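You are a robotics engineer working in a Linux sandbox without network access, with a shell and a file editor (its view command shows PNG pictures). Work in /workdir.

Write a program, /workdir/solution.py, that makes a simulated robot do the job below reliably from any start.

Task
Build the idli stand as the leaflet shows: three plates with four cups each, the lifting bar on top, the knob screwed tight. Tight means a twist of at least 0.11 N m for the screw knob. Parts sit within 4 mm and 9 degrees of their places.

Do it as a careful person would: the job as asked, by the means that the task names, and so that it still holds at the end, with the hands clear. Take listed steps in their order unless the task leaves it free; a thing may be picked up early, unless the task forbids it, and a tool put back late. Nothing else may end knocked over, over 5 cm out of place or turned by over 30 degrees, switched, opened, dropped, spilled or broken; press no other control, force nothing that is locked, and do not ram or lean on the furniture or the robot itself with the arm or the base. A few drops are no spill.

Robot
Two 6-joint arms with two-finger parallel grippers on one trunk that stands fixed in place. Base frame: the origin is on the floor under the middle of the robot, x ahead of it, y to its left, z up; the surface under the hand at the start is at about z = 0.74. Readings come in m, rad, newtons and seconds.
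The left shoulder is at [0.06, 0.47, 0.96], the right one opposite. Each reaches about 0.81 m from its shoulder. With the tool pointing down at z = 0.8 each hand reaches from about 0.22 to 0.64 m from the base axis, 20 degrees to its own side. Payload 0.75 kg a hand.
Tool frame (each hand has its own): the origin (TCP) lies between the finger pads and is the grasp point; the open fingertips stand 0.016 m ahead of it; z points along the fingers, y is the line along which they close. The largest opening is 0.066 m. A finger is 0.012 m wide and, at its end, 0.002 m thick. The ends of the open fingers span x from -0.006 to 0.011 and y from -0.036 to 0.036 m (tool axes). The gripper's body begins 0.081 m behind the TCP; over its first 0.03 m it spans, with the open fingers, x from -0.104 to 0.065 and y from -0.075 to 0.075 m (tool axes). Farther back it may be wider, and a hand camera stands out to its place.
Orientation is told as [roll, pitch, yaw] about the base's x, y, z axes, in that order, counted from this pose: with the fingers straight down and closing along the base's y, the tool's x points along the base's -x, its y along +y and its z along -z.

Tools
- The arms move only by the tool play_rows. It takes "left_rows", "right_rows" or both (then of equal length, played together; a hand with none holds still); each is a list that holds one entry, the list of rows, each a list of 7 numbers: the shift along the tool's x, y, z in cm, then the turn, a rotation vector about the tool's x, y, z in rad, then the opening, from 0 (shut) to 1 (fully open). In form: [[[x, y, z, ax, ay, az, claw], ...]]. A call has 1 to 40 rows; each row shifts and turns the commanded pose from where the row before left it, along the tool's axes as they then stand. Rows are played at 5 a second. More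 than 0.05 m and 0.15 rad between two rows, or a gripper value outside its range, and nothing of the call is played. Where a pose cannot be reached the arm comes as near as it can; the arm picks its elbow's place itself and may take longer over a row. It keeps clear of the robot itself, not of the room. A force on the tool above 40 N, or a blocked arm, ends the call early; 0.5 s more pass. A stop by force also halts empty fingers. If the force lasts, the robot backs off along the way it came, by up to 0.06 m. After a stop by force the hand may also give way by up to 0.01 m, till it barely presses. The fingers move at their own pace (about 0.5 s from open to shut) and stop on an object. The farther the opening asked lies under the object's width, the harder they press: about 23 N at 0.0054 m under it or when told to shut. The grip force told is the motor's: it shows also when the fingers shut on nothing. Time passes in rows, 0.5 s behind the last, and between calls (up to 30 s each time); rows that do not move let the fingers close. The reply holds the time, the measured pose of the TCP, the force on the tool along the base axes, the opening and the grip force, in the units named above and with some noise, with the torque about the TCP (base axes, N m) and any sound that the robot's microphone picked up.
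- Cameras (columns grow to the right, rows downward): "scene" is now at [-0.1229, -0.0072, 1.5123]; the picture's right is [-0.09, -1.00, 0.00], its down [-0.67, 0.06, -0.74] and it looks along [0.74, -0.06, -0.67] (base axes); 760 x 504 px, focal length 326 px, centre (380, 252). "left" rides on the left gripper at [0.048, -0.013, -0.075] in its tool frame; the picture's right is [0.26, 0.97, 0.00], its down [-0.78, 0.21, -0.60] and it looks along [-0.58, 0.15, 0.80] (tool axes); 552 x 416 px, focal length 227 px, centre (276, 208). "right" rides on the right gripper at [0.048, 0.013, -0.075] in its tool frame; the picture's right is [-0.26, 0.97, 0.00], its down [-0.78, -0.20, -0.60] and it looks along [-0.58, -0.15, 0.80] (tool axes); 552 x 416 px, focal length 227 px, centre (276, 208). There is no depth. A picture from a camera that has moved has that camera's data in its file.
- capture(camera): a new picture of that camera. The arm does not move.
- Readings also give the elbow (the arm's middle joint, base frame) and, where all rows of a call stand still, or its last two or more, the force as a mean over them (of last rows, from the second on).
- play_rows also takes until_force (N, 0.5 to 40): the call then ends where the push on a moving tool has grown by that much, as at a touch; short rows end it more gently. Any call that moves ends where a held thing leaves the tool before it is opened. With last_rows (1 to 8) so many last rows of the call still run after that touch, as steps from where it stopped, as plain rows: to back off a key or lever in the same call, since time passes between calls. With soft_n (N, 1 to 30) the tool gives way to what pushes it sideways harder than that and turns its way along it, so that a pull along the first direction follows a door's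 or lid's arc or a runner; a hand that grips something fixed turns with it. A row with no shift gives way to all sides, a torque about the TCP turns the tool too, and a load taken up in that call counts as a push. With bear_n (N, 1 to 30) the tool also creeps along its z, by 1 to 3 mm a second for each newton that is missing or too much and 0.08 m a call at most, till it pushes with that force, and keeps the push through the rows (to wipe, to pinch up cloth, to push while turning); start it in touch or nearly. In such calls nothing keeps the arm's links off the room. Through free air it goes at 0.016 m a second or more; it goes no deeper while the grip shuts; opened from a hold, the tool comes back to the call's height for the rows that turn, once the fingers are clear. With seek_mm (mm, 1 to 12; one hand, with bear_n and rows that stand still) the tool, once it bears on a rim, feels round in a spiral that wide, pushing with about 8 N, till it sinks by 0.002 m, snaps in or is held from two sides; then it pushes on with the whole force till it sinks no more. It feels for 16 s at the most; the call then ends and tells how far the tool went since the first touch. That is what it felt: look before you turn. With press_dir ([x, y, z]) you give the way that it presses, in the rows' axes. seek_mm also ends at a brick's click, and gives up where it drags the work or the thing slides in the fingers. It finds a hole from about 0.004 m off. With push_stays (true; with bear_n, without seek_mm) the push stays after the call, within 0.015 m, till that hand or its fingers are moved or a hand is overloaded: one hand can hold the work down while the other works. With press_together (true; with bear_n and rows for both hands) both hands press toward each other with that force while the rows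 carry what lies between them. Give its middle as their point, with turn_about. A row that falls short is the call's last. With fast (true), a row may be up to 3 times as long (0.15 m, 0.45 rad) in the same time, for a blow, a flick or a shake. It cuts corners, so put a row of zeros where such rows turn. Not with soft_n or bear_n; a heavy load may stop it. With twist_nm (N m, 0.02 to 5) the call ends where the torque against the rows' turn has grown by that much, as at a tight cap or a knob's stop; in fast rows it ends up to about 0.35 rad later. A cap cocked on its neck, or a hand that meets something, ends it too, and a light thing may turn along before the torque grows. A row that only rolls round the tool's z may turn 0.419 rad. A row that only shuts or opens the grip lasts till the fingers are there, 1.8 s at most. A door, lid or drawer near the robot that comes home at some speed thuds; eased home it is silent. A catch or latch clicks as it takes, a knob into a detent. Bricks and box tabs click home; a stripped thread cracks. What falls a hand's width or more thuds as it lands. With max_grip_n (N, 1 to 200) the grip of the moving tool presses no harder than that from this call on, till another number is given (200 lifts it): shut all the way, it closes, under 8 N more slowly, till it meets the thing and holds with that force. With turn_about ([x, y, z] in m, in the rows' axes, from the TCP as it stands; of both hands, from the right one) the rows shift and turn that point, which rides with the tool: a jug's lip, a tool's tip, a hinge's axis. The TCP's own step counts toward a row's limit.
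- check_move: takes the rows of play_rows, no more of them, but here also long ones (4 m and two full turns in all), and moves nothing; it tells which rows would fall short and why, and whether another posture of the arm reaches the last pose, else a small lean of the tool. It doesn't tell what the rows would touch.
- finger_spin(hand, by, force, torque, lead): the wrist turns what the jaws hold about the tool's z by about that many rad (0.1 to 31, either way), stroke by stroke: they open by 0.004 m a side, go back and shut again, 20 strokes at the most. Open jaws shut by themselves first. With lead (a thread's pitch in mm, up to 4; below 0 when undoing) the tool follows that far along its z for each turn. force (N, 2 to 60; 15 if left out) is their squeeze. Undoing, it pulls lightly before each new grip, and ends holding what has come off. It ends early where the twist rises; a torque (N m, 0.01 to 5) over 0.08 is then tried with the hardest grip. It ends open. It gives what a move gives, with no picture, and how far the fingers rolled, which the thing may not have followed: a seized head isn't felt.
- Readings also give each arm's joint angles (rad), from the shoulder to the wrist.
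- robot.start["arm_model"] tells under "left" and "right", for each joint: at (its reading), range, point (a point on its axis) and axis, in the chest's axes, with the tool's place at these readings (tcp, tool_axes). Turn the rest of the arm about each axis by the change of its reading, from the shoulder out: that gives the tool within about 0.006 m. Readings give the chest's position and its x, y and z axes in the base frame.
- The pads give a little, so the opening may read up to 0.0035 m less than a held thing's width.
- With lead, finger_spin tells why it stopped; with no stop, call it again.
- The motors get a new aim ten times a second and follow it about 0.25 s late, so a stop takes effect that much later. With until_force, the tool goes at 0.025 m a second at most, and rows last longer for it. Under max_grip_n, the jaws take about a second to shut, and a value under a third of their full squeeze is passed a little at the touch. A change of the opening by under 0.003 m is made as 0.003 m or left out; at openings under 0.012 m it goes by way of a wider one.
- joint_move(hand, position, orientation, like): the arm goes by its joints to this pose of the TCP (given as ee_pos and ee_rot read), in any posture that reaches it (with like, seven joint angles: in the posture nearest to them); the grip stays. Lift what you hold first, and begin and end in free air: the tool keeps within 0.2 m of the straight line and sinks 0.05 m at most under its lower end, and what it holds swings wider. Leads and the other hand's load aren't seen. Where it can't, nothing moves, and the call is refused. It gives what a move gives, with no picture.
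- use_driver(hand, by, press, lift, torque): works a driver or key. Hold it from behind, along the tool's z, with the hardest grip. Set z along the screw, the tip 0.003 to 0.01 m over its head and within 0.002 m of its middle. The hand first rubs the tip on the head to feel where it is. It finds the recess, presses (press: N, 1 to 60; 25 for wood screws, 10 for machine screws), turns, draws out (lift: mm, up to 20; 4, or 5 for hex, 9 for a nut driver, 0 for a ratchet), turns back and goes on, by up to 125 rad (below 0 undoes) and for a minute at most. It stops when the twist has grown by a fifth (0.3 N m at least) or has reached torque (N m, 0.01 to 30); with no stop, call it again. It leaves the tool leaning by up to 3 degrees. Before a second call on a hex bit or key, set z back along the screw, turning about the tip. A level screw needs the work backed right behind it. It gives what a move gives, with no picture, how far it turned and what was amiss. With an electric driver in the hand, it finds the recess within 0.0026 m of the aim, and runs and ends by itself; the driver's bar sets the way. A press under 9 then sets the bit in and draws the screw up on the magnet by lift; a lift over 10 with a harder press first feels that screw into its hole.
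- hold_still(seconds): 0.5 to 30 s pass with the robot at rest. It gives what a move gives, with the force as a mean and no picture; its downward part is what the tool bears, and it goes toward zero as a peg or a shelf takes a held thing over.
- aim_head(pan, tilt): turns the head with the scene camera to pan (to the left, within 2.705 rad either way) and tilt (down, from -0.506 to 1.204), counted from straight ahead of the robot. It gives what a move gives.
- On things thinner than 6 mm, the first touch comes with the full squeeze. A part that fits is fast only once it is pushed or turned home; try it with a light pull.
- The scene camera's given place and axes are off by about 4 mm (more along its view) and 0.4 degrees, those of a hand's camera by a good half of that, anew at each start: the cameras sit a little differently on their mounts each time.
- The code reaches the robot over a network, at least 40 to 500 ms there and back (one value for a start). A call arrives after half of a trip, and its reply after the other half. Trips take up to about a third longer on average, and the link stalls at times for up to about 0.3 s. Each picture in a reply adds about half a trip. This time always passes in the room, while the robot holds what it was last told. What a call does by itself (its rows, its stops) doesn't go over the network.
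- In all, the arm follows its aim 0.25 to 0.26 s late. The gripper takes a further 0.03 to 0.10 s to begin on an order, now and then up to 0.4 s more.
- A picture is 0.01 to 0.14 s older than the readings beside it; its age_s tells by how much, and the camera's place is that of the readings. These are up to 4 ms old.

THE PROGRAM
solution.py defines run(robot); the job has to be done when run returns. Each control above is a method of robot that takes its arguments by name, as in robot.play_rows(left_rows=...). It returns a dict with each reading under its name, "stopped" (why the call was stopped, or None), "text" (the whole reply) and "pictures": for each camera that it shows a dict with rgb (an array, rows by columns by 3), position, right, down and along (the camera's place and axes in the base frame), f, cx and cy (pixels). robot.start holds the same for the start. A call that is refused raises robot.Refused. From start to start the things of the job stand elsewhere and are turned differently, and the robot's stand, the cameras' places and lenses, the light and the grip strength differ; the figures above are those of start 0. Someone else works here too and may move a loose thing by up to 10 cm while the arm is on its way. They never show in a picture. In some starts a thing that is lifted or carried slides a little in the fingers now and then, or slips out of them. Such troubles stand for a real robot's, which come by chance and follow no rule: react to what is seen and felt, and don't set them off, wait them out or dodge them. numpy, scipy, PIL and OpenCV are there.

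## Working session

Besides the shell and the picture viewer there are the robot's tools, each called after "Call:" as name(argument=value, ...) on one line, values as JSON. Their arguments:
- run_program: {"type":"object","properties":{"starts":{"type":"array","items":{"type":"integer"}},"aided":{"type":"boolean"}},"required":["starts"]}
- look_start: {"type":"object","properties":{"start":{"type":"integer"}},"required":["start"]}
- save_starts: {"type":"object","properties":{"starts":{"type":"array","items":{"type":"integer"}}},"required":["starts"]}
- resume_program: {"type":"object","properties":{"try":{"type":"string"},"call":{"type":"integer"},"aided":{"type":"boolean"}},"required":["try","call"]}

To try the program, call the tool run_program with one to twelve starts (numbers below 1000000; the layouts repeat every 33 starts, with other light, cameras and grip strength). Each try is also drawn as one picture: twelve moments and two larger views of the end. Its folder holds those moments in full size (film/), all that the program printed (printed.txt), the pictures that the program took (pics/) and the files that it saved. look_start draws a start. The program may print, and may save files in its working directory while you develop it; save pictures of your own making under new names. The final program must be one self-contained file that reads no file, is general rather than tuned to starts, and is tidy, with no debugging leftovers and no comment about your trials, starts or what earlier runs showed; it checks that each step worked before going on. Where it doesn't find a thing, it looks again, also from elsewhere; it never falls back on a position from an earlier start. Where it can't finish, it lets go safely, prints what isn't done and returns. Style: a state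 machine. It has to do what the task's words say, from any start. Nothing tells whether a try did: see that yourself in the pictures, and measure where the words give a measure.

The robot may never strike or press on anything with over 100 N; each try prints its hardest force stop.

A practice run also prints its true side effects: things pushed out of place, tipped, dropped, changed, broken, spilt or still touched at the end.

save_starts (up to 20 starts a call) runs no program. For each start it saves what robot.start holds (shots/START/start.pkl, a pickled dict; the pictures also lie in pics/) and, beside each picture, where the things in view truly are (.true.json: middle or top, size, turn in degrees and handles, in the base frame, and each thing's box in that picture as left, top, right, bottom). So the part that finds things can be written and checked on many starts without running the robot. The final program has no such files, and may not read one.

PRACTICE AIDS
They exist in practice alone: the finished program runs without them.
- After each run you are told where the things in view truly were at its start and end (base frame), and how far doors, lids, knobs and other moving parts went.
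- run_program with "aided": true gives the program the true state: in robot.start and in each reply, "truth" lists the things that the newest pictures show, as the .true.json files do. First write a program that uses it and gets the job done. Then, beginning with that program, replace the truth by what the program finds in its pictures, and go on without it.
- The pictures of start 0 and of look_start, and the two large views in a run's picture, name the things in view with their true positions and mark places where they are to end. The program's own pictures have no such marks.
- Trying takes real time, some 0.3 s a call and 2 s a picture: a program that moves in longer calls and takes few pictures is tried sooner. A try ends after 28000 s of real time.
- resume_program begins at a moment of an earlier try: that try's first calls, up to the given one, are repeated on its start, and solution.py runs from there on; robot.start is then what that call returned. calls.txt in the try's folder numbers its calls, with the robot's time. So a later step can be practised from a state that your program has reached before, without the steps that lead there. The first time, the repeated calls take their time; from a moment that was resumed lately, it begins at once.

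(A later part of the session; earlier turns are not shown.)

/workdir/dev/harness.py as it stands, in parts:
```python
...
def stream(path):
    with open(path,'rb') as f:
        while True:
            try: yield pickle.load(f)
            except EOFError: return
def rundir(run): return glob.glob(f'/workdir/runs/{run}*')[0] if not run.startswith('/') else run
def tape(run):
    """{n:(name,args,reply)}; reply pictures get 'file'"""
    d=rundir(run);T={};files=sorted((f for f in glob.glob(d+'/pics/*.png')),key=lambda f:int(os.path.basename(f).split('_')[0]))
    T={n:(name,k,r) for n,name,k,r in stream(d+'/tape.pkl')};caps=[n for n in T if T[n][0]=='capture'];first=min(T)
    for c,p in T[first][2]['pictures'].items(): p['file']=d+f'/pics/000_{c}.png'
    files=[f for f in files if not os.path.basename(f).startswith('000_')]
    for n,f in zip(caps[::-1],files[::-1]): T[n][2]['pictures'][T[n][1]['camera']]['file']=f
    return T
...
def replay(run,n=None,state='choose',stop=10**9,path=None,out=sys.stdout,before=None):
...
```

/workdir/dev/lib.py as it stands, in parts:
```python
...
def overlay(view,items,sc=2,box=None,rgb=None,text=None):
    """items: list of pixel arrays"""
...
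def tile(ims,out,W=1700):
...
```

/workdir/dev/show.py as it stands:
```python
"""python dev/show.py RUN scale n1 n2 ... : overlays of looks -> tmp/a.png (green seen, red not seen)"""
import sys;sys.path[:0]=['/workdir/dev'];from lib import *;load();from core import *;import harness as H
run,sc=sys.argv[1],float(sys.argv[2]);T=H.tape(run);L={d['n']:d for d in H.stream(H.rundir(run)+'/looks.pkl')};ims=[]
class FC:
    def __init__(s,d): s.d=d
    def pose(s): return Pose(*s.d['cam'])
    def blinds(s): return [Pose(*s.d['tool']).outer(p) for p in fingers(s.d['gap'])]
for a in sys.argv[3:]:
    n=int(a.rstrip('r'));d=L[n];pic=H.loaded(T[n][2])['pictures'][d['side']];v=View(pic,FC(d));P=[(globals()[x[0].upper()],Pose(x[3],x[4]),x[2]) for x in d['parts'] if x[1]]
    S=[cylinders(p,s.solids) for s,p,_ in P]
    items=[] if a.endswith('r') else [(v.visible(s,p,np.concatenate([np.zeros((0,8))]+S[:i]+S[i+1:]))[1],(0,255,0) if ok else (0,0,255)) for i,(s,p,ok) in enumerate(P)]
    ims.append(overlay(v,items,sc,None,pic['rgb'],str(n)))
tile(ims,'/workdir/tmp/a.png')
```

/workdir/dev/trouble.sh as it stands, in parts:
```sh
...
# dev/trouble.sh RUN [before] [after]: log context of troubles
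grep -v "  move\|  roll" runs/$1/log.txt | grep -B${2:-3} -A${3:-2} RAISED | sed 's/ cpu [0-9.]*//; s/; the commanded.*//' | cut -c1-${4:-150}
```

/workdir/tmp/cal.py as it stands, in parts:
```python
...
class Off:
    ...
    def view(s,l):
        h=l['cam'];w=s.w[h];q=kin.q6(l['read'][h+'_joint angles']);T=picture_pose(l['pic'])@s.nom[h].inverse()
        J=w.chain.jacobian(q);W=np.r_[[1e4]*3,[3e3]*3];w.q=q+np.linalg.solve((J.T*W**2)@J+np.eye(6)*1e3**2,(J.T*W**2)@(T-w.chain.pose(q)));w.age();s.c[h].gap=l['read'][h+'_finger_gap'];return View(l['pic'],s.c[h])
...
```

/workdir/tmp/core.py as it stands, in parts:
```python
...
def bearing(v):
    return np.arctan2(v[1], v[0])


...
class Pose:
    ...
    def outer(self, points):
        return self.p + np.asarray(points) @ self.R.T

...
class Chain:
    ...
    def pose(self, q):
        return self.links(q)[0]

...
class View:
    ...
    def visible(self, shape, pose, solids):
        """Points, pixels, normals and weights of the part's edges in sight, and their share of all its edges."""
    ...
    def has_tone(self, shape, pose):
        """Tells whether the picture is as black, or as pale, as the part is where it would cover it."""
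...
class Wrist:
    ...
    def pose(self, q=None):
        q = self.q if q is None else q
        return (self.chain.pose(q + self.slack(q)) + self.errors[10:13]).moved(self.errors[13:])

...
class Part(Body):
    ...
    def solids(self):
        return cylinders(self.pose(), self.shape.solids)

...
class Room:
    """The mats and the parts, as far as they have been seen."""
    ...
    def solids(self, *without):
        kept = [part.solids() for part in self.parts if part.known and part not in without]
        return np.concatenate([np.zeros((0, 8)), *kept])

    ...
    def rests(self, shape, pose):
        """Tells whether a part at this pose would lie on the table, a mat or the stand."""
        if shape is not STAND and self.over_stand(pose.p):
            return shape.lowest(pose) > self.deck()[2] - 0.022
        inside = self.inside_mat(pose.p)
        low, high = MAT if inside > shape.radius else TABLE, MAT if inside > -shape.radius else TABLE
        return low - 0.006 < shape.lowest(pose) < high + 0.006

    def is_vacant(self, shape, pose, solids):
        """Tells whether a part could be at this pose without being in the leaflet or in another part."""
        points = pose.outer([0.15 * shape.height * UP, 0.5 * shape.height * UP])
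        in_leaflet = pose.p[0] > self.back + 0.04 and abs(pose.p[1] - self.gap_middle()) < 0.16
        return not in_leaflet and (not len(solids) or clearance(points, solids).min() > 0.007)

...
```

Call:
run_program(starts=[0,1,2,5,9,10,13,14], aided=true)

```text
start 0: the program ran to its end; ended at 1188 s after 440 calls; force stops 0; side effects: none; picture: runs/019_start0/film.png
truly, at the start (base frame, m): idli stand middle [0.528, -0.048, 0.841], turned 83.0 degrees; idli plate middle [0.651, 0.338, 0.774], turned -86.0 degrees; idli cup middle [0.303, -0.21, 0.761], turned 62.0 degrees; idli cup middle [0.367, -0.28, 0.765], turned -90.0 degrees; idli cup middle [0.381, -0.35, 0.765], turned 8.0 degrees; idli cup middle [0.508, -0.191, 0.765], turned -23.0 degrees; idli plate middle [0.573, 0.154, 0.774], turned -79.0 degrees; idli cup middle [0.49, -0.447, 0.756], turned -16.0 degrees; idli cup middle [0.447, -0.362, 0.765], turned -90.0 degrees; idli cup middle [0.47, -0.266, 0.765], turned 169.0 degrees; idli cup middle [0.38, -0.43, 0.756], turned -177.0 degrees; idli plate middle [0.415, 0.38, 0.774], turned -119.0 degrees; idli cup middle [0.527, -0.362, 0.765], turned -90.0 degrees; idli cup middle [0.694, -0.252, 0.756], turned 81.0 degrees; idli cup middle [0.607, -0.28, 0.765], turned -90.0 degrees; idli cup middle [0.749, -0.346, 0.756], turned -20.0 degrees
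truly, at the end (base frame, m): idli stand middle [0.393, -0.06, 0.841], turned 48.0 degrees; idli plate middle [0.394, -0.06, 0.891], turned -133.0 degrees; idli cup middle [0.393, -0.106, 0.768], turned -87.0 degrees; idli cup middle [0.392, -0.012, 0.818], turned 54.0 degrees; idli plate middle [0.393, -0.059, 0.791], turned -134.0 degrees; idli cup middle [0.346, -0.061, 0.868], turned 49.0 degrees; idli cup middle [0.347, -0.061, 0.768], turned -177.0 degrees; idli cup middle [0.391, -0.011, 0.868], turned 164.0 degrees; idli plate middle [0.394, -0.06, 0.841], turned -132.0 degrees; idli cup middle [0.443, -0.058, 0.868], turned -46.0 degrees; idli cup middle [0.396, -0.106, 0.818], turned 129.0 degrees; idli cup middle [0.347, -0.062, 0.818], turned -58.0 degrees; idli cup middle [0.395, -0.106, 0.868], turned 41.0 degrees; lifting bar middle [0.393, -0.06, 0.922], turned -47.0 degrees; screw knob middle [0.393, -0.06, 0.941], turned -26.0 degrees; blue chopping board middle [0.487, -0.28, 0.744], turned -90.0 degrees
fetch: the cup is not where it was
The stand is built and the knob is tight.
seated 17 tight True troubles 1 real 1248 cpu 93

start 1: the program ran to its end; ended at 1267 s after 483 calls; force stops 0; side effects: none; picture: runs/019_start1/film.png
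truly, at the start (base frame, m): idli stand middle [0.471, 0.005, 0.841], turned -102.0 degrees; idli plate middle [0.578, 0.417, 0.774], turned -139.0 degrees; idli cup middle [0.317, -0.148, 0.765], turned -90.0 degrees; idli cup middle [0.501, -0.24, 0.765], turned 125.0 degrees; idli cup middle [0.317, -0.403, 0.756], turned 10.0 degrees; idli cup middle [0.39, -0.325, 0.765], turned 88.0 degrees; idli plate middle [0.523, 0.204, 0.774], turned -79.0 degrees; idli cup middle [0.397, -0.23, 0.765], turned -90.0 degrees; idli cup middle [0.459, -0.318, 0.765], turned -71.0 degrees; idli cup middle [0.492, -0.141, 0.765], turned -157.0 degrees; idli cup middle [0.4, -0.401, 0.756], turned 132.0 degrees; idli plate middle [0.351, 0.376, 0.774], turned -68.0 degrees; idli cup middle [0.492, -0.4, 0.756], turned 70.0 degrees; idli cup middle [0.614, -0.039, 0.756], turned 146.0 degrees; idli cup middle [0.629, -0.246, 0.756], turned -18.0 degrees; idli cup middle [0.574, -0.38, 0.761], turned -34.0 degrees
truly, at the end (base frame, m): idli stand middle [0.338, -0.004, 0.841], turned -126.0 degrees; idli plate middle [0.338, -0.004, 0.891], turned 141.0 degrees; idli cup middle [0.331, 0.044, 0.868], turned 4.0 degrees; idli plate middle [0.338, -0.004, 0.791], turned -122.0 degrees; idli cup middle [0.29, -0.015, 0.768], turned -51.0 degrees; idli cup middle [0.292, -0.013, 0.818], turned -30.0 degrees; idli cup middle [0.387, 0.003, 0.868], turned -161.0 degrees; idli plate middle [0.338, -0.004, 0.841], turned -123.0 degrees; idli cup middle [0.342, -0.052, 0.868], turned 90.0 degrees; idli cup middle [0.347, -0.05, 0.768], turned -154.0 degrees; idli cup middle [0.291, -0.01, 0.868], turned 27.0 degrees; lifting bar middle [0.338, -0.004, 0.922], turned -127.0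 degrees; screw knob middle [0.338, -0.004, 0.941], turned -177.0 degrees; green chopping board middle [0.437, 0.29, 0.744], turned -90.0 degrees; blue chopping board middle [0.437, -0.23, 0.744], turned -90.0 degrees
fetch: the right arm was stopped: stopped in row 6 (right hand): the held thing left the tool; the commanded pose is now the measured one
The stand is built and the knob is tight.
seated 17 tight True troubles 1 real 1371 cpu 86

start 2: the program ran to its end; ended at 1087 s after 396 calls; force stops 0; side effects: none; picture: runs/019_start2/film.png
truly, at the start (base frame, m): idli stand middle [0.453, -0.045, 0.841], turned -84.0 degrees; idli plate middle [0.523, 0.326, 0.774], turned -90.0 degrees; idli cup middle [0.328, -0.196, 0.765], turned 83.0 degrees; idli cup middle [0.291, -0.316, 0.765], turned -22.0 degrees; idli cup middle [0.36, -0.459, 0.756], turned -38.0 degrees; idli cup middle [0.506, -0.451, 0.756], turned 75.0 degrees; idli plate middle [0.523, 0.154, 0.774], turned -79.0 degrees; idli cup middle [0.397, -0.28, 0.765], turned -90.0 degrees; idli cup middle [0.284, -0.422, 0.76], turned 1.0 degrees; idli cup middle [0.435, -0.209, 0.765], turned 47.0 degrees; idli cup middle [0.399, -0.385, 0.765], turned -1.0 degrees; idli plate middle [0.351, 0.326, 0.774], turned -68.0 degrees; idli cup middle [0.495, -0.362, 0.765], turned 99.0 degrees; idli cup middle [0.579, -0.078, 0.756], turned -119.0 degrees; idli cup middle [0.642, -0.281, 0.756], turned 25.0 degrees; idli cup middle [0.648, -0.459, 0.756], turned -13.0 degrees
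truly, at the end (base frame, m): idli stand middle [0.351, -0.052, 0.841], turned -124.0 degrees; idli plate middle [0.351, -0.052, 0.891], turned -125.0 degrees; idli cup middle [0.343, -0.006, 0.868], turned 50.0 degrees; idli cup middle [0.304, -0.06, 0.868], turned 136.0 degrees; idli plate middle [0.352, -0.052, 0.791], turned -123.0 degrees; idli cup middle [0.42, -0.272, 0.77], turned -79.0 degrees; idli cup middle [0.4, -0.044, 0.868], turned 81.0 degrees; idli cup middle [0.305, -0.061, 0.768], turned 146.0 degrees; idli cup middle [0.343, -0.004, 0.818], turned 55.0 degrees; idli plate middle [0.352, -0.052, 0.841], turned -123.0 degrees; idli cup middle [0.361, -0.097, 0.818], turned 138.0 degrees; idli cup middle [0.361, -0.097, 0.768], turned -78.0 degrees; idli cup middle [0.306, -0.061, 0.818], turned 51.0 degrees; idli cup middle [0.36, -0.099, 0.868], turned 58.0 degrees; lifting bar middle [0.264, 0.146, 0.752], turned 96.0 degrees; screw knob middle [0.354, 0.196, 0.762], turned -14.0 degrees
fetch: the right arm was stopped: stopped in row 6 (right hand): the held thing left the tool; the commanded pose is now the measured one
fetch: the cup is not where it was
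fetch: the cup is not where it was
fetch: the cup is not where it was
fetch: the cup is not where it was
fetch: the cup has shifted
fetch: the cup has shifted
fetch: the right arm was stopped: stopped in row 6 (right hand): the held thing left the tool; the commanded pose is now the measured one
choose: no way to bring a bar to its place
Not done: step 8 (bar), step 9 (knob), screwing the knob tight
seated 15 tight False troubles 9 real 976 cpu 135

start 5: the program ran to its end; ended at 1049 s after 460 calls; force stops 0; side effects: none; picture: runs/019_start5/film.png
truly, at the start (base frame, m): idli stand middle [0.475, -0.048, 0.841], turned -159.0 degrees; idli plate middle [0.608, 0.359, 0.774], turned -93.0 degrees; idli cup middle [0.337, -0.191, 0.765], turned 12.0 degrees; idli cup middle [0.3, -0.298, 0.761], turned 112.0 degrees; idli cup middle [0.446, -0.455, 0.756], turned 4.0 degrees; idli cup middle [0.447, -0.198, 0.765], turned -90.0 degrees; idli plate middle [0.573, 0.154, 0.774], turned -79.0 degrees; idli cup middle [0.349, -0.389, 0.765], turned 5.0 degrees; idli cup middle [0.447, -0.362, 0.765], turned -90.0 degrees; idli cup middle [0.527, -0.198, 0.765], turned -90.0 degrees; idli cup middle [0.54, -0.306, 0.765], turned -2.0 degrees; idli plate middle [0.401, 0.326, 0.774], turned -68.0 degrees; idli cup middle [0.53, -0.388, 0.765], turned 96.0 degrees; idli cup middle [0.663, -0.103, 0.756], turned 29.0 degrees; idli cup middle [0.643, -0.271, 0.765], turned 1.0 degrees; idli cup middle [0.621, -0.402, 0.765], turned -120.0 degrees
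truly, at the end (base frame, m): idli stand middle [0.39, -0.064, 0.841], turned -155.0 degrees; idli plate middle [0.391, -0.063, 0.891], turned -154.0 degrees; idli cup middle [0.374, -0.11, 0.768], turned 34.0 degrees; idli cup middle [0.345, -0.048, 0.868], turned 76.0 degrees; idli cup middle [0.436, -0.08, 0.768], turned -105.0 degrees; idli plate middle [0.391, -0.064, 0.791], turned -155.0 degrees; idli cup middle [0.406, -0.017, 0.868], turned -12.0 degrees; idli cup middle [0.344, -0.051, 0.818], turned -54.0 degrees; idli cup middle [0.347, -0.048, 0.768], turned -92.0 degrees; idli cup middle [0.436, -0.076, 0.818], turned -7.0 degrees; idli plate middle [0.39, -0.064, 0.841], turned -151.0 degrees; idli cup middle [0.435, -0.08, 0.868], turned 136.0 degrees; idli cup middle [0.377, -0.109, 0.818], turned 28.0 degrees; idli cup middle [0.376, -0.107, 0.868], turned -94.0 degrees; lifting bar middle [0.39, -0.064, 0.922], turned -65.0 degrees; screw knob middle [0.39, -0.064, 0.941], turned -43.0 degrees
carry: the right arm was stopped: stopped in row 4 (right hand): the held thing left the tool; the commanded pose is now the measured one
The stand is built and the knob is tight.
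seated 17 tight True troubles 1 real 1174 cpu 89

start 9: the program ran to its end; ended at 1120 s after 444 calls; force stops 0; side effects: none; picture: runs/019_start9/film.png
truly, at the start (base frame, m): idli stand middle [0.521, -0.046, 0.841], turned 86.0 degrees; idli plate middle [0.637, 0.381, 0.774], turned 160.0 degrees; idli cup middle [0.447, -0.321, 0.765], turned -39.0 degrees; idli cup middle [0.302, -0.193, 0.761], turned -99.0 degrees; idli cup middle [0.367, -0.362, 0.765], turned -90.0 degrees; idli cup middle [0.449, -0.216, 0.765], turned 132.0 degrees; idli plate middle [0.581, 0.147, 0.774], turned -79.0 degrees; idli cup middle [0.339, -0.446, 0.756], turned -44.0 degrees; idli cup middle [0.523, -0.446, 0.756], turned -180.0 degrees; idli cup middle [0.555, -0.195, 0.765], turned 175.0 degrees; idli cup middle [0.534, -0.287, 0.765], turned -105.0 degrees; idli plate middle [0.409, 0.319, 0.774], turned -68.0 degrees; idli cup middle [0.303, -0.29, 0.761], turned -14.0 degrees; idli cup middle [0.635, -0.199, 0.765], turned -11.0 degrees; idli cup middle [0.607, -0.28, 0.765], turned -90.0 degrees; idli cup middle [0.671, -0.445, 0.756], turned 100.0 degrees
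truly, at the end (base frame, m): idli stand middle [0.387, -0.058, 0.841], turned 49.0 degrees; idli plate middle [0.387, -0.058, 0.891], turned 139.0 degrees; idli cup middle [0.341, -0.063, 0.768], turned 1.0 degrees; idli cup middle [0.34, -0.064, 0.818], turned -38.0 degrees; idli plate middle [0.387, -0.059, 0.791], turned -130.0 degrees; idli cup middle [0.385, -0.012, 0.868], turned 35.0 degrees; idli cup middle [0.39, -0.105, 0.868], turned -146.0 degrees; idli cup middle [0.39, -0.105, 0.768], turned -155.0 degrees; idli plate middle [0.387, -0.058, 0.841], turned -39.0 degrees; idli cup middle [0.382, -0.01, 0.818], turned -106.0 degrees; idli cup middle [0.391, -0.106, 0.818], turned 28.0 degrees; idli cup middle [0.436, -0.054, 0.868], turned -59.0 degrees; idli cup middle [0.339, -0.062, 0.868], turned 151.0 degrees; lifting bar middle [0.387, -0.058, 0.922], turned -38.0 degrees; screw knob middle [0.387, -0.058, 0.941], turned -110.0 degrees; blue chopping board middle [0.487, -0.28, 0.744], turned -90.0 degrees
carry: the left arm was stopped: stopped in row 7 (left hand): the held thing left the tool; the commanded pose is now the measured one
The stand is built and the knob is tight.
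seated 17 tight True troubles 1 real 1226 cpu 91

start 10: the program ran to its end; ended at 878 s after 320 calls; force stops 0; side effects: none; picture: runs/019_start10/film.png
truly, at the start (base frame, m): idli stand middle [0.532, -0.032, 0.841], turned -89.0 degrees; idli plate middle [0.645, 0.387, 0.774], turned -68.0 degrees; idli cup middle [0.377, -0.21, 0.765], turned 177.0 degrees; idli cup middle [0.367, -0.28, 0.765], turned -90.0 degrees; idli cup middle [0.45, -0.353, 0.765], turned 27.0 degrees; idli cup middle [0.447, -0.198, 0.765], turned -90.0 degrees; idli plate middle [0.607, 0.178, 0.774], turned 77.0 degrees; idli cup middle [0.543, -0.252, 0.765], turned 33.0 degrees; idli cup middle [0.349, -0.446, 0.756], turned -108.0 degrees; idli cup middle [0.337, -0.356, 0.765], turned 77.0 degrees; idli cup middle [0.525, -0.446, 0.756], turned -145.0 degrees; idli plate middle [0.437, 0.403, 0.774], turned -84.0 degrees; idli cup middle [0.439, -0.456, 0.756], turned -98.0 degrees; idli cup middle [0.607, -0.164, 0.765], turned 114.0 degrees; idli cup middle [0.671, -0.286, 0.756], turned -127.0 degrees; idli cup middle [0.731, -0.384, 0.756], turned -143.0 degrees
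truly, at the end (base frame, m): idli stand middle [0.385, -0.057, 0.841], turned -128.0 degrees; idli plate middle [0.385, -0.058, 0.891], turned -129.0 degrees; idli cup middle [0.391, -0.104, 0.768], turned -82.0 degrees; idli cup middle [0.339, -0.063, 0.818], turned 77.0 degrees; idli plate middle [0.385, -0.057, 0.791], turned 53.0 degrees; idli cup middle [0.382, -0.01, 0.868], turned -29.0 degrees; idli cup middle [0.381, -0.01, 0.818], turned 133.0 degrees; idli cup middle [0.339, -0.063, 0.868], turned -90.0 degrees; idli plate middle [0.385, -0.057, 0.841], turned -128.0 degrees; idli cup middle [0.434, -0.052, 0.868], turned -17.0 degrees; idli cup middle [0.338, -0.063, 0.768], turned 124.0 degrees; idli cup middle [0.39, -0.104, 0.818], turned -78.0 degrees; idli cup middle [0.391, -0.105, 0.868], turned -108.0 degrees; lifting bar middle [0.316, 0.164, 0.752], turned -89.0 degrees; screw knob middle [0.432, 0.156, 0.762], turned 49.0 degrees; blue chopping board middle [0.487, -0.28, 0.744], turned -90.0 degrees
choose: no way to bring a bar to its place
choose: no way to bring a bar to its place
choose: no way to bring a bar to its place
choose: no way to bring a bar to its place
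choose: no way to bring a bar to its place
choose: no way to bring a bar to its place
choose: no way to bring a bar to its place
choose: no way to bring a bar to its place
choose: no way to bring a bar to its place
Not done: step 8 (bar), step 9 (knob), screwing the knob tight
seated 15 tight False troubles 9 real 800 cpu 69

start 13: the program ran to its end; ended at 2002 s after 671 calls; force stops 0; side effects: none; picture: runs/019_start13/film.png
truly, at the start (base frame, m): idli stand middle [0.464, -0.054, 0.841], turned -95.0 degrees; idli plate middle [0.627, 0.39, 0.774], turned 19.0 degrees; idli cup middle [0.346, -0.278, 0.765], turned 81.0 degrees; idli cup middle [0.556, -0.282, 0.765], turned 102.0 degrees; idli cup middle [0.344, -0.38, 0.765], turned -126.0 degrees; idli cup middle [0.447, -0.198, 0.765], turned -90.0 degrees; idli plate middle [0.573, 0.154, 0.774], turned -79.0 degrees; idli cup middle [0.54, -0.45, 0.756], turned -87.0 degrees; idli cup middle [0.447, -0.376, 0.765], turned -87.0 degrees; idli cup middle [0.527, -0.198, 0.765], turned -90.0 degrees; idli cup middle [0.481, -0.268, 0.765], turned 178.0 degrees; idli plate middle [0.369, 0.366, 0.774], turned -82.0 degrees; idli cup middle [0.426, -0.457, 0.756], turned 165.0 degrees; idli cup middle [0.662, -0.172, 0.761], turned 164.0 degrees; idli cup middle [0.709, -0.26, 0.756], turned -39.0 degrees; idli cup middle [0.67, -0.388, 0.761], turned 75.0 degrees
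truly, at the end (base frame, m): idli stand middle [0.383, -0.056, 0.841], turned -129.0 degrees; idli plate middle [0.382, -0.056, 0.891], turned -37.0 degrees; idli cup middle [0.388, -0.102, 0.768], turned 88.0 degrees; idli cup middle [0.388, -0.103, 0.818], turned -106.0 degrees; idli plate middle [0.383, -0.056, 0.791], turned -128.0 degrees; idli cup middle [0.388, -0.103, 0.868], turned -44.0 degrees; idli cup middle [0.335, -0.062, 0.818], turned -33.0 degrees; idli cup middle [0.377, -0.008, 0.768], turned -67.0 degrees; idli cup middle [0.335, -0.062, 0.768], turned -150.0 degrees; idli plate middle [0.382, -0.057, 0.841], turned -127.0 degrees; idli cup middle [0.377, -0.009, 0.868], turned -112.0 degrees; idli cup middle [0.376, -0.009, 0.818], turned 135.0 degrees; idli cup middle [0.43, -0.049, 0.868], turned 46.0 degrees; idli cup middle [0.67, -0.388, 0.761], turned 75.0 degrees; lifting bar middle [0.442, 0.155, 0.755], turned -90.0 degrees; screw knob middle [0.325, 0.174, 0.762], turned -36.0 degrees
fetch: the cup is not where it was
fetch: the cup is not where it was
fetch: the cup is not where it was
fetch: the cup is not where it was
fetch: the cup is not where it was
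fetch: the cup is not where it was
fetch: the cup is not where it was
fetch: the cup is not where it was
fetch: the fingers have closed to 0 mm on the cup
Not done: step 7 (cup), step 8 (bar), step 9 (knob), screwing the knob tight
seated 14 tight False troubles 9 real 1807 cpu 407

start 14: the program ran to its end; ended at 1123 s after 418 calls; force stops 0; side effects: idli knob on the floor; picture: runs/019_start14/film.png
truly, at the start (base frame, m): idli stand middle [0.493, -0.038, 0.841], turned 179.0 degrees; idli plate middle [0.534, 0.32, 0.774], turned -94.0 degrees; idli cup middle [0.309, -0.453, 0.756], turned -57.0 degrees; idli cup middle [0.472, -0.435, 0.756], turned -96.0 degrees; idli cup middle [0.317, -0.362, 0.765], turned -90.0 degrees; idli cup middle [0.397, -0.198, 0.765], turned -90.0 degrees; idli plate middle [0.522, 0.149, 0.774], turned -83.0 degrees; idli cup middle [0.479, -0.267, 0.765], turned -158.0 degrees; idli cup middle [0.395, -0.45, 0.756], turned -26.0 degrees; idli cup middle [0.319, -0.197, 0.765], turned 30.0 degrees; idli cup middle [0.319, -0.289, 0.765], turned 23.0 degrees; idli plate middle [0.364, 0.383, 0.774], turned 89.0 degrees; idli cup middle [0.477, -0.362, 0.765], turned -90.0 degrees; idli cup middle [0.624, -0.11, 0.756], turned 119.0 degrees; idli cup middle [0.613, -0.271, 0.76], turned 161.0 degrees; idli cup middle [0.549, -0.456, 0.756], turned -43.0 degrees
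truly, at the end (base frame, m): idli stand middle [0.349, -0.048, 0.841], turned 142.0 degrees; idli plate middle [0.348, -0.048, 0.841], turned -127.0 degrees; idli cup middle [0.303, -0.056, 0.868], turned 29.0 degrees; idli cup middle [0.34, -0.002, 0.868], turned -25.0 degrees; idli plate middle [0.349, -0.047, 0.791], turned -128.0 degrees; idli cup middle [0.353, -0.094, 0.768], turned -136.0 degrees; idli cup middle [0.397, -0.039, 0.868], turned 59.0 degrees; idli cup middle [0.302, -0.054, 0.768], turned 47.0 degrees; idli plate middle [0.349, -0.048, 0.891], turned 56.0 degrees; idli cup middle [0.302, -0.055, 0.818], turned -38.0 degrees; idli cup middle [0.355, -0.094, 0.818], turned -127.0 degrees; idli cup middle [0.357, -0.093, 0.868], turned -1.0 degrees; lifting bar middle [0.349, -0.048, 0.922], turned -132.0 degrees; screw knob middle [0.251, -0.458, 0.013], turned 131.0 degrees; blue chopping board middle [0.437, -0.28, 0.744], turned -90.0 degrees; green chopping board middle [0.443, 0.241, 0.744], turned -94.0 degrees
stroke: the knob is not between the fingers
fetch: the knob is not where it was
choose: no way to bring a knob to its place
choose: no way to bring a knob to its place
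choose: no way to bring a knob to its place
choose: no way to bring a knob to its place
choose: no way to bring a knob to its place
choose: no way to bring a knob to its place
choose: no way to bring a knob to its place
Not done: step 9 (knob), screwing the knob tight
seated 16 tight False troubles 9 real 1063 cpu 123
```

```bash
cd /workdir
grep -v "  move\|  roll" runs/019_start2/log.txt | sed 's/ cpu [0-9.]*//; s/; the commanded.*//' | grep -n "RAISED\|choose -> fetch\|verify" | cut -c1-130
```

```text
29:  39     97 choose -> fetch S0 at [ 0.449 -0.042  0.74 ] tilt 0 left lean 57 worth 3.4 seat None
38:  59    156 choose -> fetch P1 at [0.519 0.157 0.749] tilt 0 left lean 50 worth 3.5 seat 0
46:  79    209 lower -> verify 
48:  80    209 verify -> choose miss 0.0 0.0mm 0.0deg
49:  80    209 choose -> fetch C9 at [ 0.325 -0.195  0.749] tilt 0 right lean 40 worth 3.6 seat 1
55:  94    253 lower -> verify 
57:  95    253 verify -> choose miss 0.0 -0.0mm 0.0deg
58:  95    253 choose -> fetch C8 at [ 0.433 -0.208  0.749] tilt 0 right lean 40 worth 3.7 seat 2
64: 108    294 lower -> verify 
66: 109    294 verify -> choose miss 0.0 0.0mm 0.0deg
67: 109    294 choose -> fetch C16 at [ 0.576 -0.075  0.74 ] tilt 0 right lean 40 worth 3.7 seat 4
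73: 123    327 lower -> verify 
75: 124    327 verify -> choose miss 0.0 -0.0mm 0.0deg
76: 124    327 choose -> fetch C7 at [ 0.395 -0.279  0.749] tilt 1 right lean 32 worth 3.6 seat 3
78: 130    346 fetch RAISED Trouble('the right arm was stopped: stopped in row 6 (right hand): the held thing left the tool
95: 144    389 choose -> fetch C7 at [ 0.321 -0.003  0.769] tilt 5 right lean 32 worth 3.7 seat 3
97: 147    402 fetch RAISED Trouble('the cup is not where it was')
114: 162    454 choose -> fetch C7 at [ 0.322 -0.001  0.769] tilt 5 right lean 32 worth 3.1 seat 3
116: 165    467 fetch RAISED Trouble('the cup is not where it was')
130: 178    508 choose -> fetch C7 at [0.329 0.008 0.769] tilt 2 right lean 20 worth 3.2 seat 3
132: 183    533 fetch RAISED Trouble('the cup is not where it was')
140: 191    556 choose -> fetch C7 at [ 0.388 -0.051  0.766] tilt 26 right lean 32 worth 1.4 seat 3
142: 193    567 fetch RAISED Trouble('the cup is not where it was')
153: 202    599 choose -> fetch C7 at [0.327 0.01  0.77 ] tilt 2 right lean 20 worth 2.7 seat 3
155: 206    616 fetch RAISED Trouble('the cup has shifted')
157: 208    620 choose -> fetch C7 at [0.333 0.002 0.765] tilt 9 right lean 24 worth 2.9 seat 3
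159: 211    631 fetch RAISED Trouble('the cup has shifted')
161: 213    635 choose -> fetch C7 at [0.334 0.001 0.753] tilt 8 right lean 8 worth 1.6 seat 3
167: 225    671 lower -> verify 
169: 226    671 verify -> choose miss 0.0 -0.0mm 0.0deg
170: 226    671 choose -> fetch P2 at [0.343 0.33  0.749] tilt 0 left lean 55 worth 3.4 seat 5
177: 247    725 lower -> verify 
179: 248    725 verify -> choose miss 0.0 0.0mm 0.0deg
180: 248    725 choose -> fetch C6 at [ 0.286 -0.313  0.749] tilt 1 right lean 40 worth 3.5 seat 6
186: 261    763 lower -> verify 
188: 262    763 verify -> choose miss 0.0 0.0mm 0.0deg
189: 262    763 choose -> fetch C11 at [ 0.395 -0.382  0.749] tilt 1 right lean 40 worth 3.6 seat 7
195: 277    805 lower -> verify 
197: 278    805 verify -> choose miss 0.0 0.0mm 0.0deg
198: 278    805 choose -> fetch C10 at [ 0.492 -0.359  0.749] tilt 2 right lean 40 worth 3.7 seat 9
204: 292    840 lower -> verify 
206: 293    840 verify -> choose miss 0.0 0.0mm 0.0deg
207: 293    840 choose -> fetch C13 at [ 0.638 -0.276  0.74 ] tilt 0 right lean 32 worth 3.9 seat 8
213: 306    874 lower -> verify 
215: 307    874 verify -> choose miss 0.0 0.0mm 0.0deg
216: 307    874 choose -> fetch P3 at [0.515 0.331 0.749] tilt 0 left lean 55 worth 3.5 seat 10
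223: 326    920 lower -> verify 
225: 327    920 verify -> choose miss 0.0 0.0mm 0.0deg
226: 327    920 choose -> fetch C17 at [ 0.279 -0.415  0.745] tilt 18 right lean 40 worth 3.5 seat 12
232: 341    957 lower -> verify 
234: 342    957 verify -> choose miss 0.0 0.0mm 0.0deg
235: 342    957 choose -> fetch C14 at [ 0.356 -0.456  0.74 ] tilt 0 right lean 40 worth 3.5 seat 13
241: 356    992 lower -> verify 
243: 357    992 verify -> choose miss 0.0 0.0mm 0.0deg
244: 357    992 choose -> fetch C12 at [ 0.503 -0.448  0.74 ] tilt 0 right lean 40 worth 3.7 seat 14
250: 369   1024 lower -> verify 
252: 370   1024 verify -> choose miss 0.0 -0.0mm 0.0deg
253: 370   1024 choose -> fetch C15 at [ 0.645 -0.455  0.74 ] tilt 0 right lean 40 worth 3.8 seat 11
255: 376   1043 fetch RAISED Trouble('the right arm was stopped: stopped in row 6 (right hand): the held thing left the tool
260: 381   1052 choose -> fetch C15 at [ 0.643 -0.441  0.74 ] tilt 0 right lean 32 worth 3.7 seat 11
266: 394   1083 lower -> verify 
268: 395   1083 verify -> choose miss 0.0 0.0mm 0.0deg
269: 395   1083 choose RAISED Trouble('no way to bring a bar to its place')
```

```bash
cd /workdir; grep -v "  move\|  roll" runs/019_start2/log.txt | sed 's/ cpu [0-9.]*//; s/; the commanded.*//' | sed -n 76,170p | cut -c1-140; cat > tmp/cups.py <<'E'
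import sys;sys.path[:0]=['/workdir/dev'];import harness as H,numpy as np
run,n0,n1=sys.argv[1],int(sys.argv[2]),int(sys.argv[3]);last=set();key=sys.argv[4] if len(sys.argv)>4 else 'cup'
for n,name,k,r in H.stream(H.rundir(run)+'/tape.pkl'):
    if isinstance(r,str) or n>n1: continue
    cur={(tuple(np.round(x['centre'],3).tolist()),x['tilt']) for x in r.get('truth') or [] if key in x['name']}
    new=[c for c in cur if all(np.abs(np.subtract(c[0],o[0])).max()>.0025 or abs(c[1]-o[1])>5 for o in last)]
    if n>=n0 and new: print(n,name[:8],new)
    last|=set(new)
E
python tmp/cups.py 019_start2 125 227
```

```text
 124    327 choose -> fetch C7 at [ 0.395 -0.279  0.749] tilt 1 right lean 32 worth 3.6 seat 3
 127    338    look r C7:72/2.1 C6:65 C11:51/1.4 c10?:43 C13:62 C14:63 c12?:38
 130    346 fetch RAISED Trouble('the right arm was stopped: stopped in row 6 (right hand): the held thing left the tool
 132    350 recover -> choose 
 132    350 choose -> search 
 135    357    look r P1:81/1.4 C11:66/1.4 C14:80/2.7 C10:64 C16:57/4.1 C12:70
 135    357 search -> choose 
 135    357 choose -> search 
 137    361    look r S0:68/1.5 P1:82 b4?:29/1.7 C16:68/2.3 C8:55/1.6 C9:62
 137    361 search -> choose 
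 137    361 choose -> search 
 139    369    look r S0:77 P1:71 C16:75 C9:80/1.5 C8:69
 139    369 search -> choose 
 139    369 choose -> search 
 142    381    look l S0:72/2.0 P1:67/2.6 C8:67 C9:71/1.6
 142    381 search -> choose 
 142    381 choose -> search 
 144    389    look l S0:70 P1:67 C8:79 C16:72 C9:67
 144    389 search -> choose 
 144    389 choose -> fetch C7 at [ 0.321 -0.003  0.769] tilt 5 right lean 32 worth 3.7 seat 3
 147    402    look r S0:76/1.5 P1:77 c7?:34/8.6 C16:55 C9:57 c6?:33
 147    402 fetch RAISED Trouble('the cup is not where it was')
 149    407 recover -> choose 
 149    407 choose -> search 
 152    417    look l S0:48 P1:72 C7:54/11.2 C9:69 C16:53/2.1
 152    417 search -> choose 
 152    417 choose -> search 
 155    427    look r S0:72 P1:79 b4?:30/2.1 C16:69/1.7 C8:53 C9:62
 155    427 search -> choose 
 155    427 choose -> search 
 157    434    look r S0:77 P1:71 C16:71/1.6 C9:76 C8:72
 157    434 search -> choose 
 157    434 choose -> search 
 160    447    look l S0:71 P1:73 C8:75 C9:72
 160    447 search -> choose 
 160    447 choose -> search 
 162    454    look l S0:72/1.7 P1:66/1.3 C8:75 C16:66 C9:68
 162    454 search -> choose 
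 162    454 choose -> fetch C7 at [ 0.322 -0.001  0.769] tilt 5 right lean 32 worth 3.1 seat 3
 165    467    look r S0:70/1.5 P1:74/1.5 c7?:41/6.1 c16?:44 C9:54 K5:54/1.5
 165    467 fetch RAISED Trouble('the cup is not where it was')
 167    471 recover -> choose 
 167    471 choose -> search 
 170    480    look l S0:47 P1:70 C7:51/11.3 C9:66 C16:61
 170    480 search -> choose 
 170    480 choose -> search 
 173    488    look r S0:69/1.5 P1:79 b4?:36/5.4 C16:74/1.7 C8:59 C9:63
 173    488 search -> choose 
 173    488 choose -> search 
 175    496    look r S0:75 P1:73 C16:72 C9:78 C8:72
 175    496 search -> choose 
 175    496 choose -> search 
 178    508    look l S0:64 P1:72 C8:67 C9:74
 178    508 search -> choose 
 178    508 choose -> fetch C7 at [0.329 0.008 0.769] tilt 2 right lean 20 worth 3.2 seat 3
 183    533    look r P1:72 b4?:26/1.6 c7?:28/10.9 c8?:44 C9:77 C16:79
 183    533 fetch RAISED Trouble('the cup is not where it was')
 185    537 recover -> choose 
 185    537 choose -> search 
 188    548    look l s0?:34 P1:75 C7:56/5.0 C9:62
 188    548 search -> choose 
 188    548 choose -> search 
 191    556    look r S0:67 P1:80 b4?:28/1.6 C16:71/1.3 C8:54/1.4 C9:65
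 191    556 search -> choose 
 191    556 choose -> fetch C7 at [ 0.388 -0.051  0.766] tilt 26 right lean 32 worth 1.4 seat 3
 193    567    look r S0:70/2.6 C16:69/1.6 C8:62/2.0 c7?:1/1.9
 193    567 fetch RAISED Trouble('the cup is not where it was')
 195    572 recover -> choose 
 195    572 choose -> search 
 197    580    look r S0:66 P1:80 b4?:28/1.9 C16:69/1.6 C8:55/1.2 C9:62
 197    580 search -> choose 
 197    580 choose -> search 
 199    587    look r S0:74 P1:72 C16:72/1.3 C9:80 C8:72
 199    587 search -> choose 
 199    587 choose -> search 
 202    599    look l S0:51 P1:71 C8:66 C9:74
 202    599 search -> choose 
 202    599 choose -> fetch C7 at [0.327 0.01  0.77 ] tilt 2 right lean 20 worth 2.7 seat 3
 206    616    look r P1:72 P2:98 C7:51/10.7 C9:76/1.4 C16:67 K5:63
 206    616 fetch RAISED Trouble('the cup has shifted')
 208    620 recover -> choose 
 208    620 choose -> fetch C7 at [0.333 0.002 0.765] tilt 9 right lean 24 worth 2.9 seat 3
 211    631    look r s0?:45 P1:76 C7:76/11.4 C8:81/2.1 C9:67
 211    631 fetch RAISED Trouble('the cup has shifted')
 213    635 recover -> choose 
 213    635 choose -> fetch C7 at [0.334 0.001 0.753] tilt 8 right lean 8 worth 1.6 seat 3
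 215    644    look r P1:70 C8:84/2.2 C7:74/1.4 C16:70 c9?:48 K5:52
 218    652 fetch -> carry gap 47.9 F [-0.7 -0.9 -3.6]
 219    652    look r P1:56 C7:73/1.8 c8?:38/5.4 C16:79/1.6 c9?:41
 221    662    look r C7:78/1.3 C16:77/1.4 c8?:15/3.4 C9:75
 221    662 carry -> lower gap 47.5 F [0.  0.5 1.4]
 225    671 lower -> verify 
 226    671    look r P1:74 C16:70 C7:77/1.9 C9:73 c8?:-3
 226    671 verify -> choose miss 0.0 -0.0mm 0.0deg
 226    671 choose -> fetch P2 at [0.343 0.33  0.749] tilt 0 left lean 55 worth 3.4 seat 5
130 play_row [((0.42, -0.272, 0.77), 63)]
218 play_row [((0.341, -0.005, 0.821), 0)]
220 play_row [((0.305, -0.061, 0.811), 2)]
222 play_row [((0.306, -0.062, 0.789), 1)]
223 play_row [((0.305, -0.061, 0.767), 1)]
```

```bash
cd /workdir; python dev/show.py 019_start2 1.5 135 144 152 211
```

```text
(no output)
```

View /workdir/tmp/a.png

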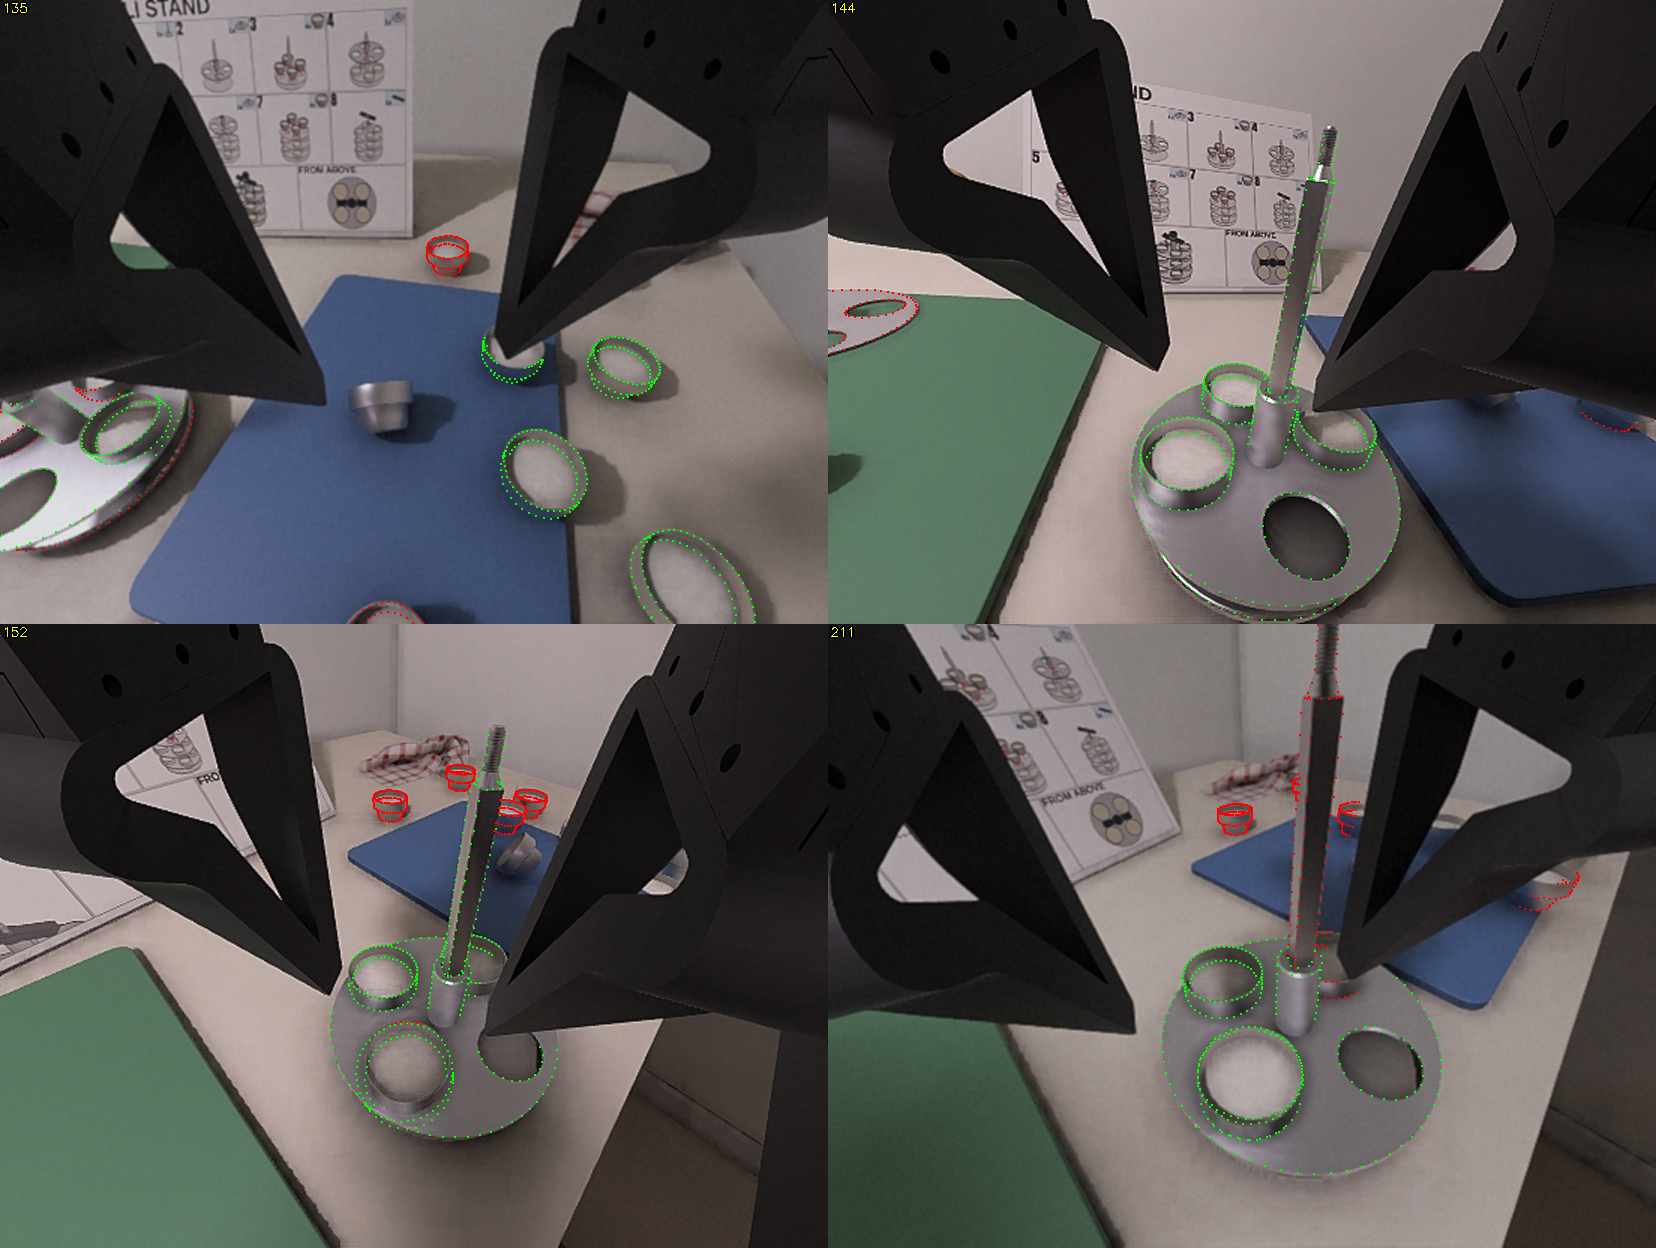

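```bash
cd /workdir; cat > tmp/disc.py <<'E'
import sys,io;sys.path[:0]=['/workdir/dev'];import harness as H,numpy as np,cv2;from lib import overlay,tile
run,n,stop=sys.argv[1],int(sys.argv[2]),int(sys.argv[3]);name=sys.argv[4] if len(sys.argv)>4 else 'cup';ims=[]
def fix(C,job):
    old=C.Room.candidates
    def f(room,view,shape,places,tilt,count):
        for fit in old(room,view,shape,places,tilt,count):
            if shape.name==name:
                print(job.robot.n,tilt,'q %.2f sh %.2f'%(fit.quality,fit.share),fit.pose.outer(shape.height/2*C.UP),'tilt %.0f'%(fit.pose.tilt/C.DEG),'az %.0f'%(C.bearing(fit.pose.axis)/C.DEG),'rests',room.rests(shape,fit.pose),'tone',view.has_tone(shape,fit.pose),'vac',room.is_vacant(shape,fit.pose,room.solids()))
                if fit.quality>.3 and len(ims)<16: ims.append(overlay(view,[(view.visible(shape,fit.pose,[])[1][::2],(0,0,255))],4,'auto',text='%.2f'%fit.quality))
            yield fit
    C.Room.candidates=f
C,job=H.replay(run,n,'choose',stop,out=io.StringIO(),before=fix)
if ims: tile(ims,'/workdir/tmp/a.png')
E
python tmp/disc.py 019_start2 132 135
```

```text
135 0 q 0.21 sh 1.00 [ 0.451 -0.422  0.756] tilt 6 az -102 rests True tone True vac True
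135 0 q 0.12 sh 1.00 [ 0.426 -0.266  0.763] tilt 4 az 91 rests True tone True vac True
135 0 q 0.22 sh 0.94 [ 0.438 -0.375  0.766] tilt 9 az 156 rests True tone True vac True
135 0 q 0.20 sh 0.90 [ 0.446 -0.375  0.765] tilt 4 az 161 rests True tone True vac True
135 0 q 0.13 sh 0.98 [ 0.408 -0.267  0.765] tilt 5 az -65 rests True tone True vac True
135 0 q 0.11 sh 1.00 [ 0.414 -0.282  0.765] tilt 4 az -99 rests True tone True vac True
135 64 q 0.31 sh 1.00 [ 0.416 -0.268  0.772] tilt 63 az 24 rests True tone True vac True
135 64 q 0.13 sh 0.58 [ 0.388 -0.145  0.768] tilt 63 az 127 rests True tone True vac True
135 64 q 0.22 sh 1.00 [ 0.426 -0.274  0.77 ] tilt 66 az 174 rests True tone True vac True
135 64 q 0.22 sh 0.90 [ 0.448 -0.383  0.771] tilt 69 az -92 rests True tone True vac True
135 64 q -0.11 sh 0.57 [ 0.386 -0.152  0.77 ] tilt 71 az 112 rests True tone True vac True
135 64 q 0.08 sh 1.00 [ 0.452 -0.458  0.762] tilt 63 az 21 rests True tone True vac True
135 180 q 0.20 sh 1.00 [ 0.433 -0.264  0.765] tilt 175 az 66 rests True tone True vac True
135 180 q 0.25 sh 1.00 [ 0.432 -0.276  0.764] tilt 175 az -27 rests True tone True vac True
135 180 q 0.25 sh 1.00 [ 0.45  -0.26   0.764] tilt 177 az 28 rests True tone True vac True
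135 180 q -0.09 sh 0.67 [ 0.376 -0.429  0.756] tilt 179 az -107 rests True tone True vac True
135 180 q 0.30 sh 0.51 [ 0.408 -0.42   0.75 ] tilt 170 az 38 rests False tone True vac True
135 180 q 0.09 sh 0.90 [ 0.45  -0.429  0.756] tilt 178 az 150 rests True tone True vac True
end 136 wanted play_rows
```

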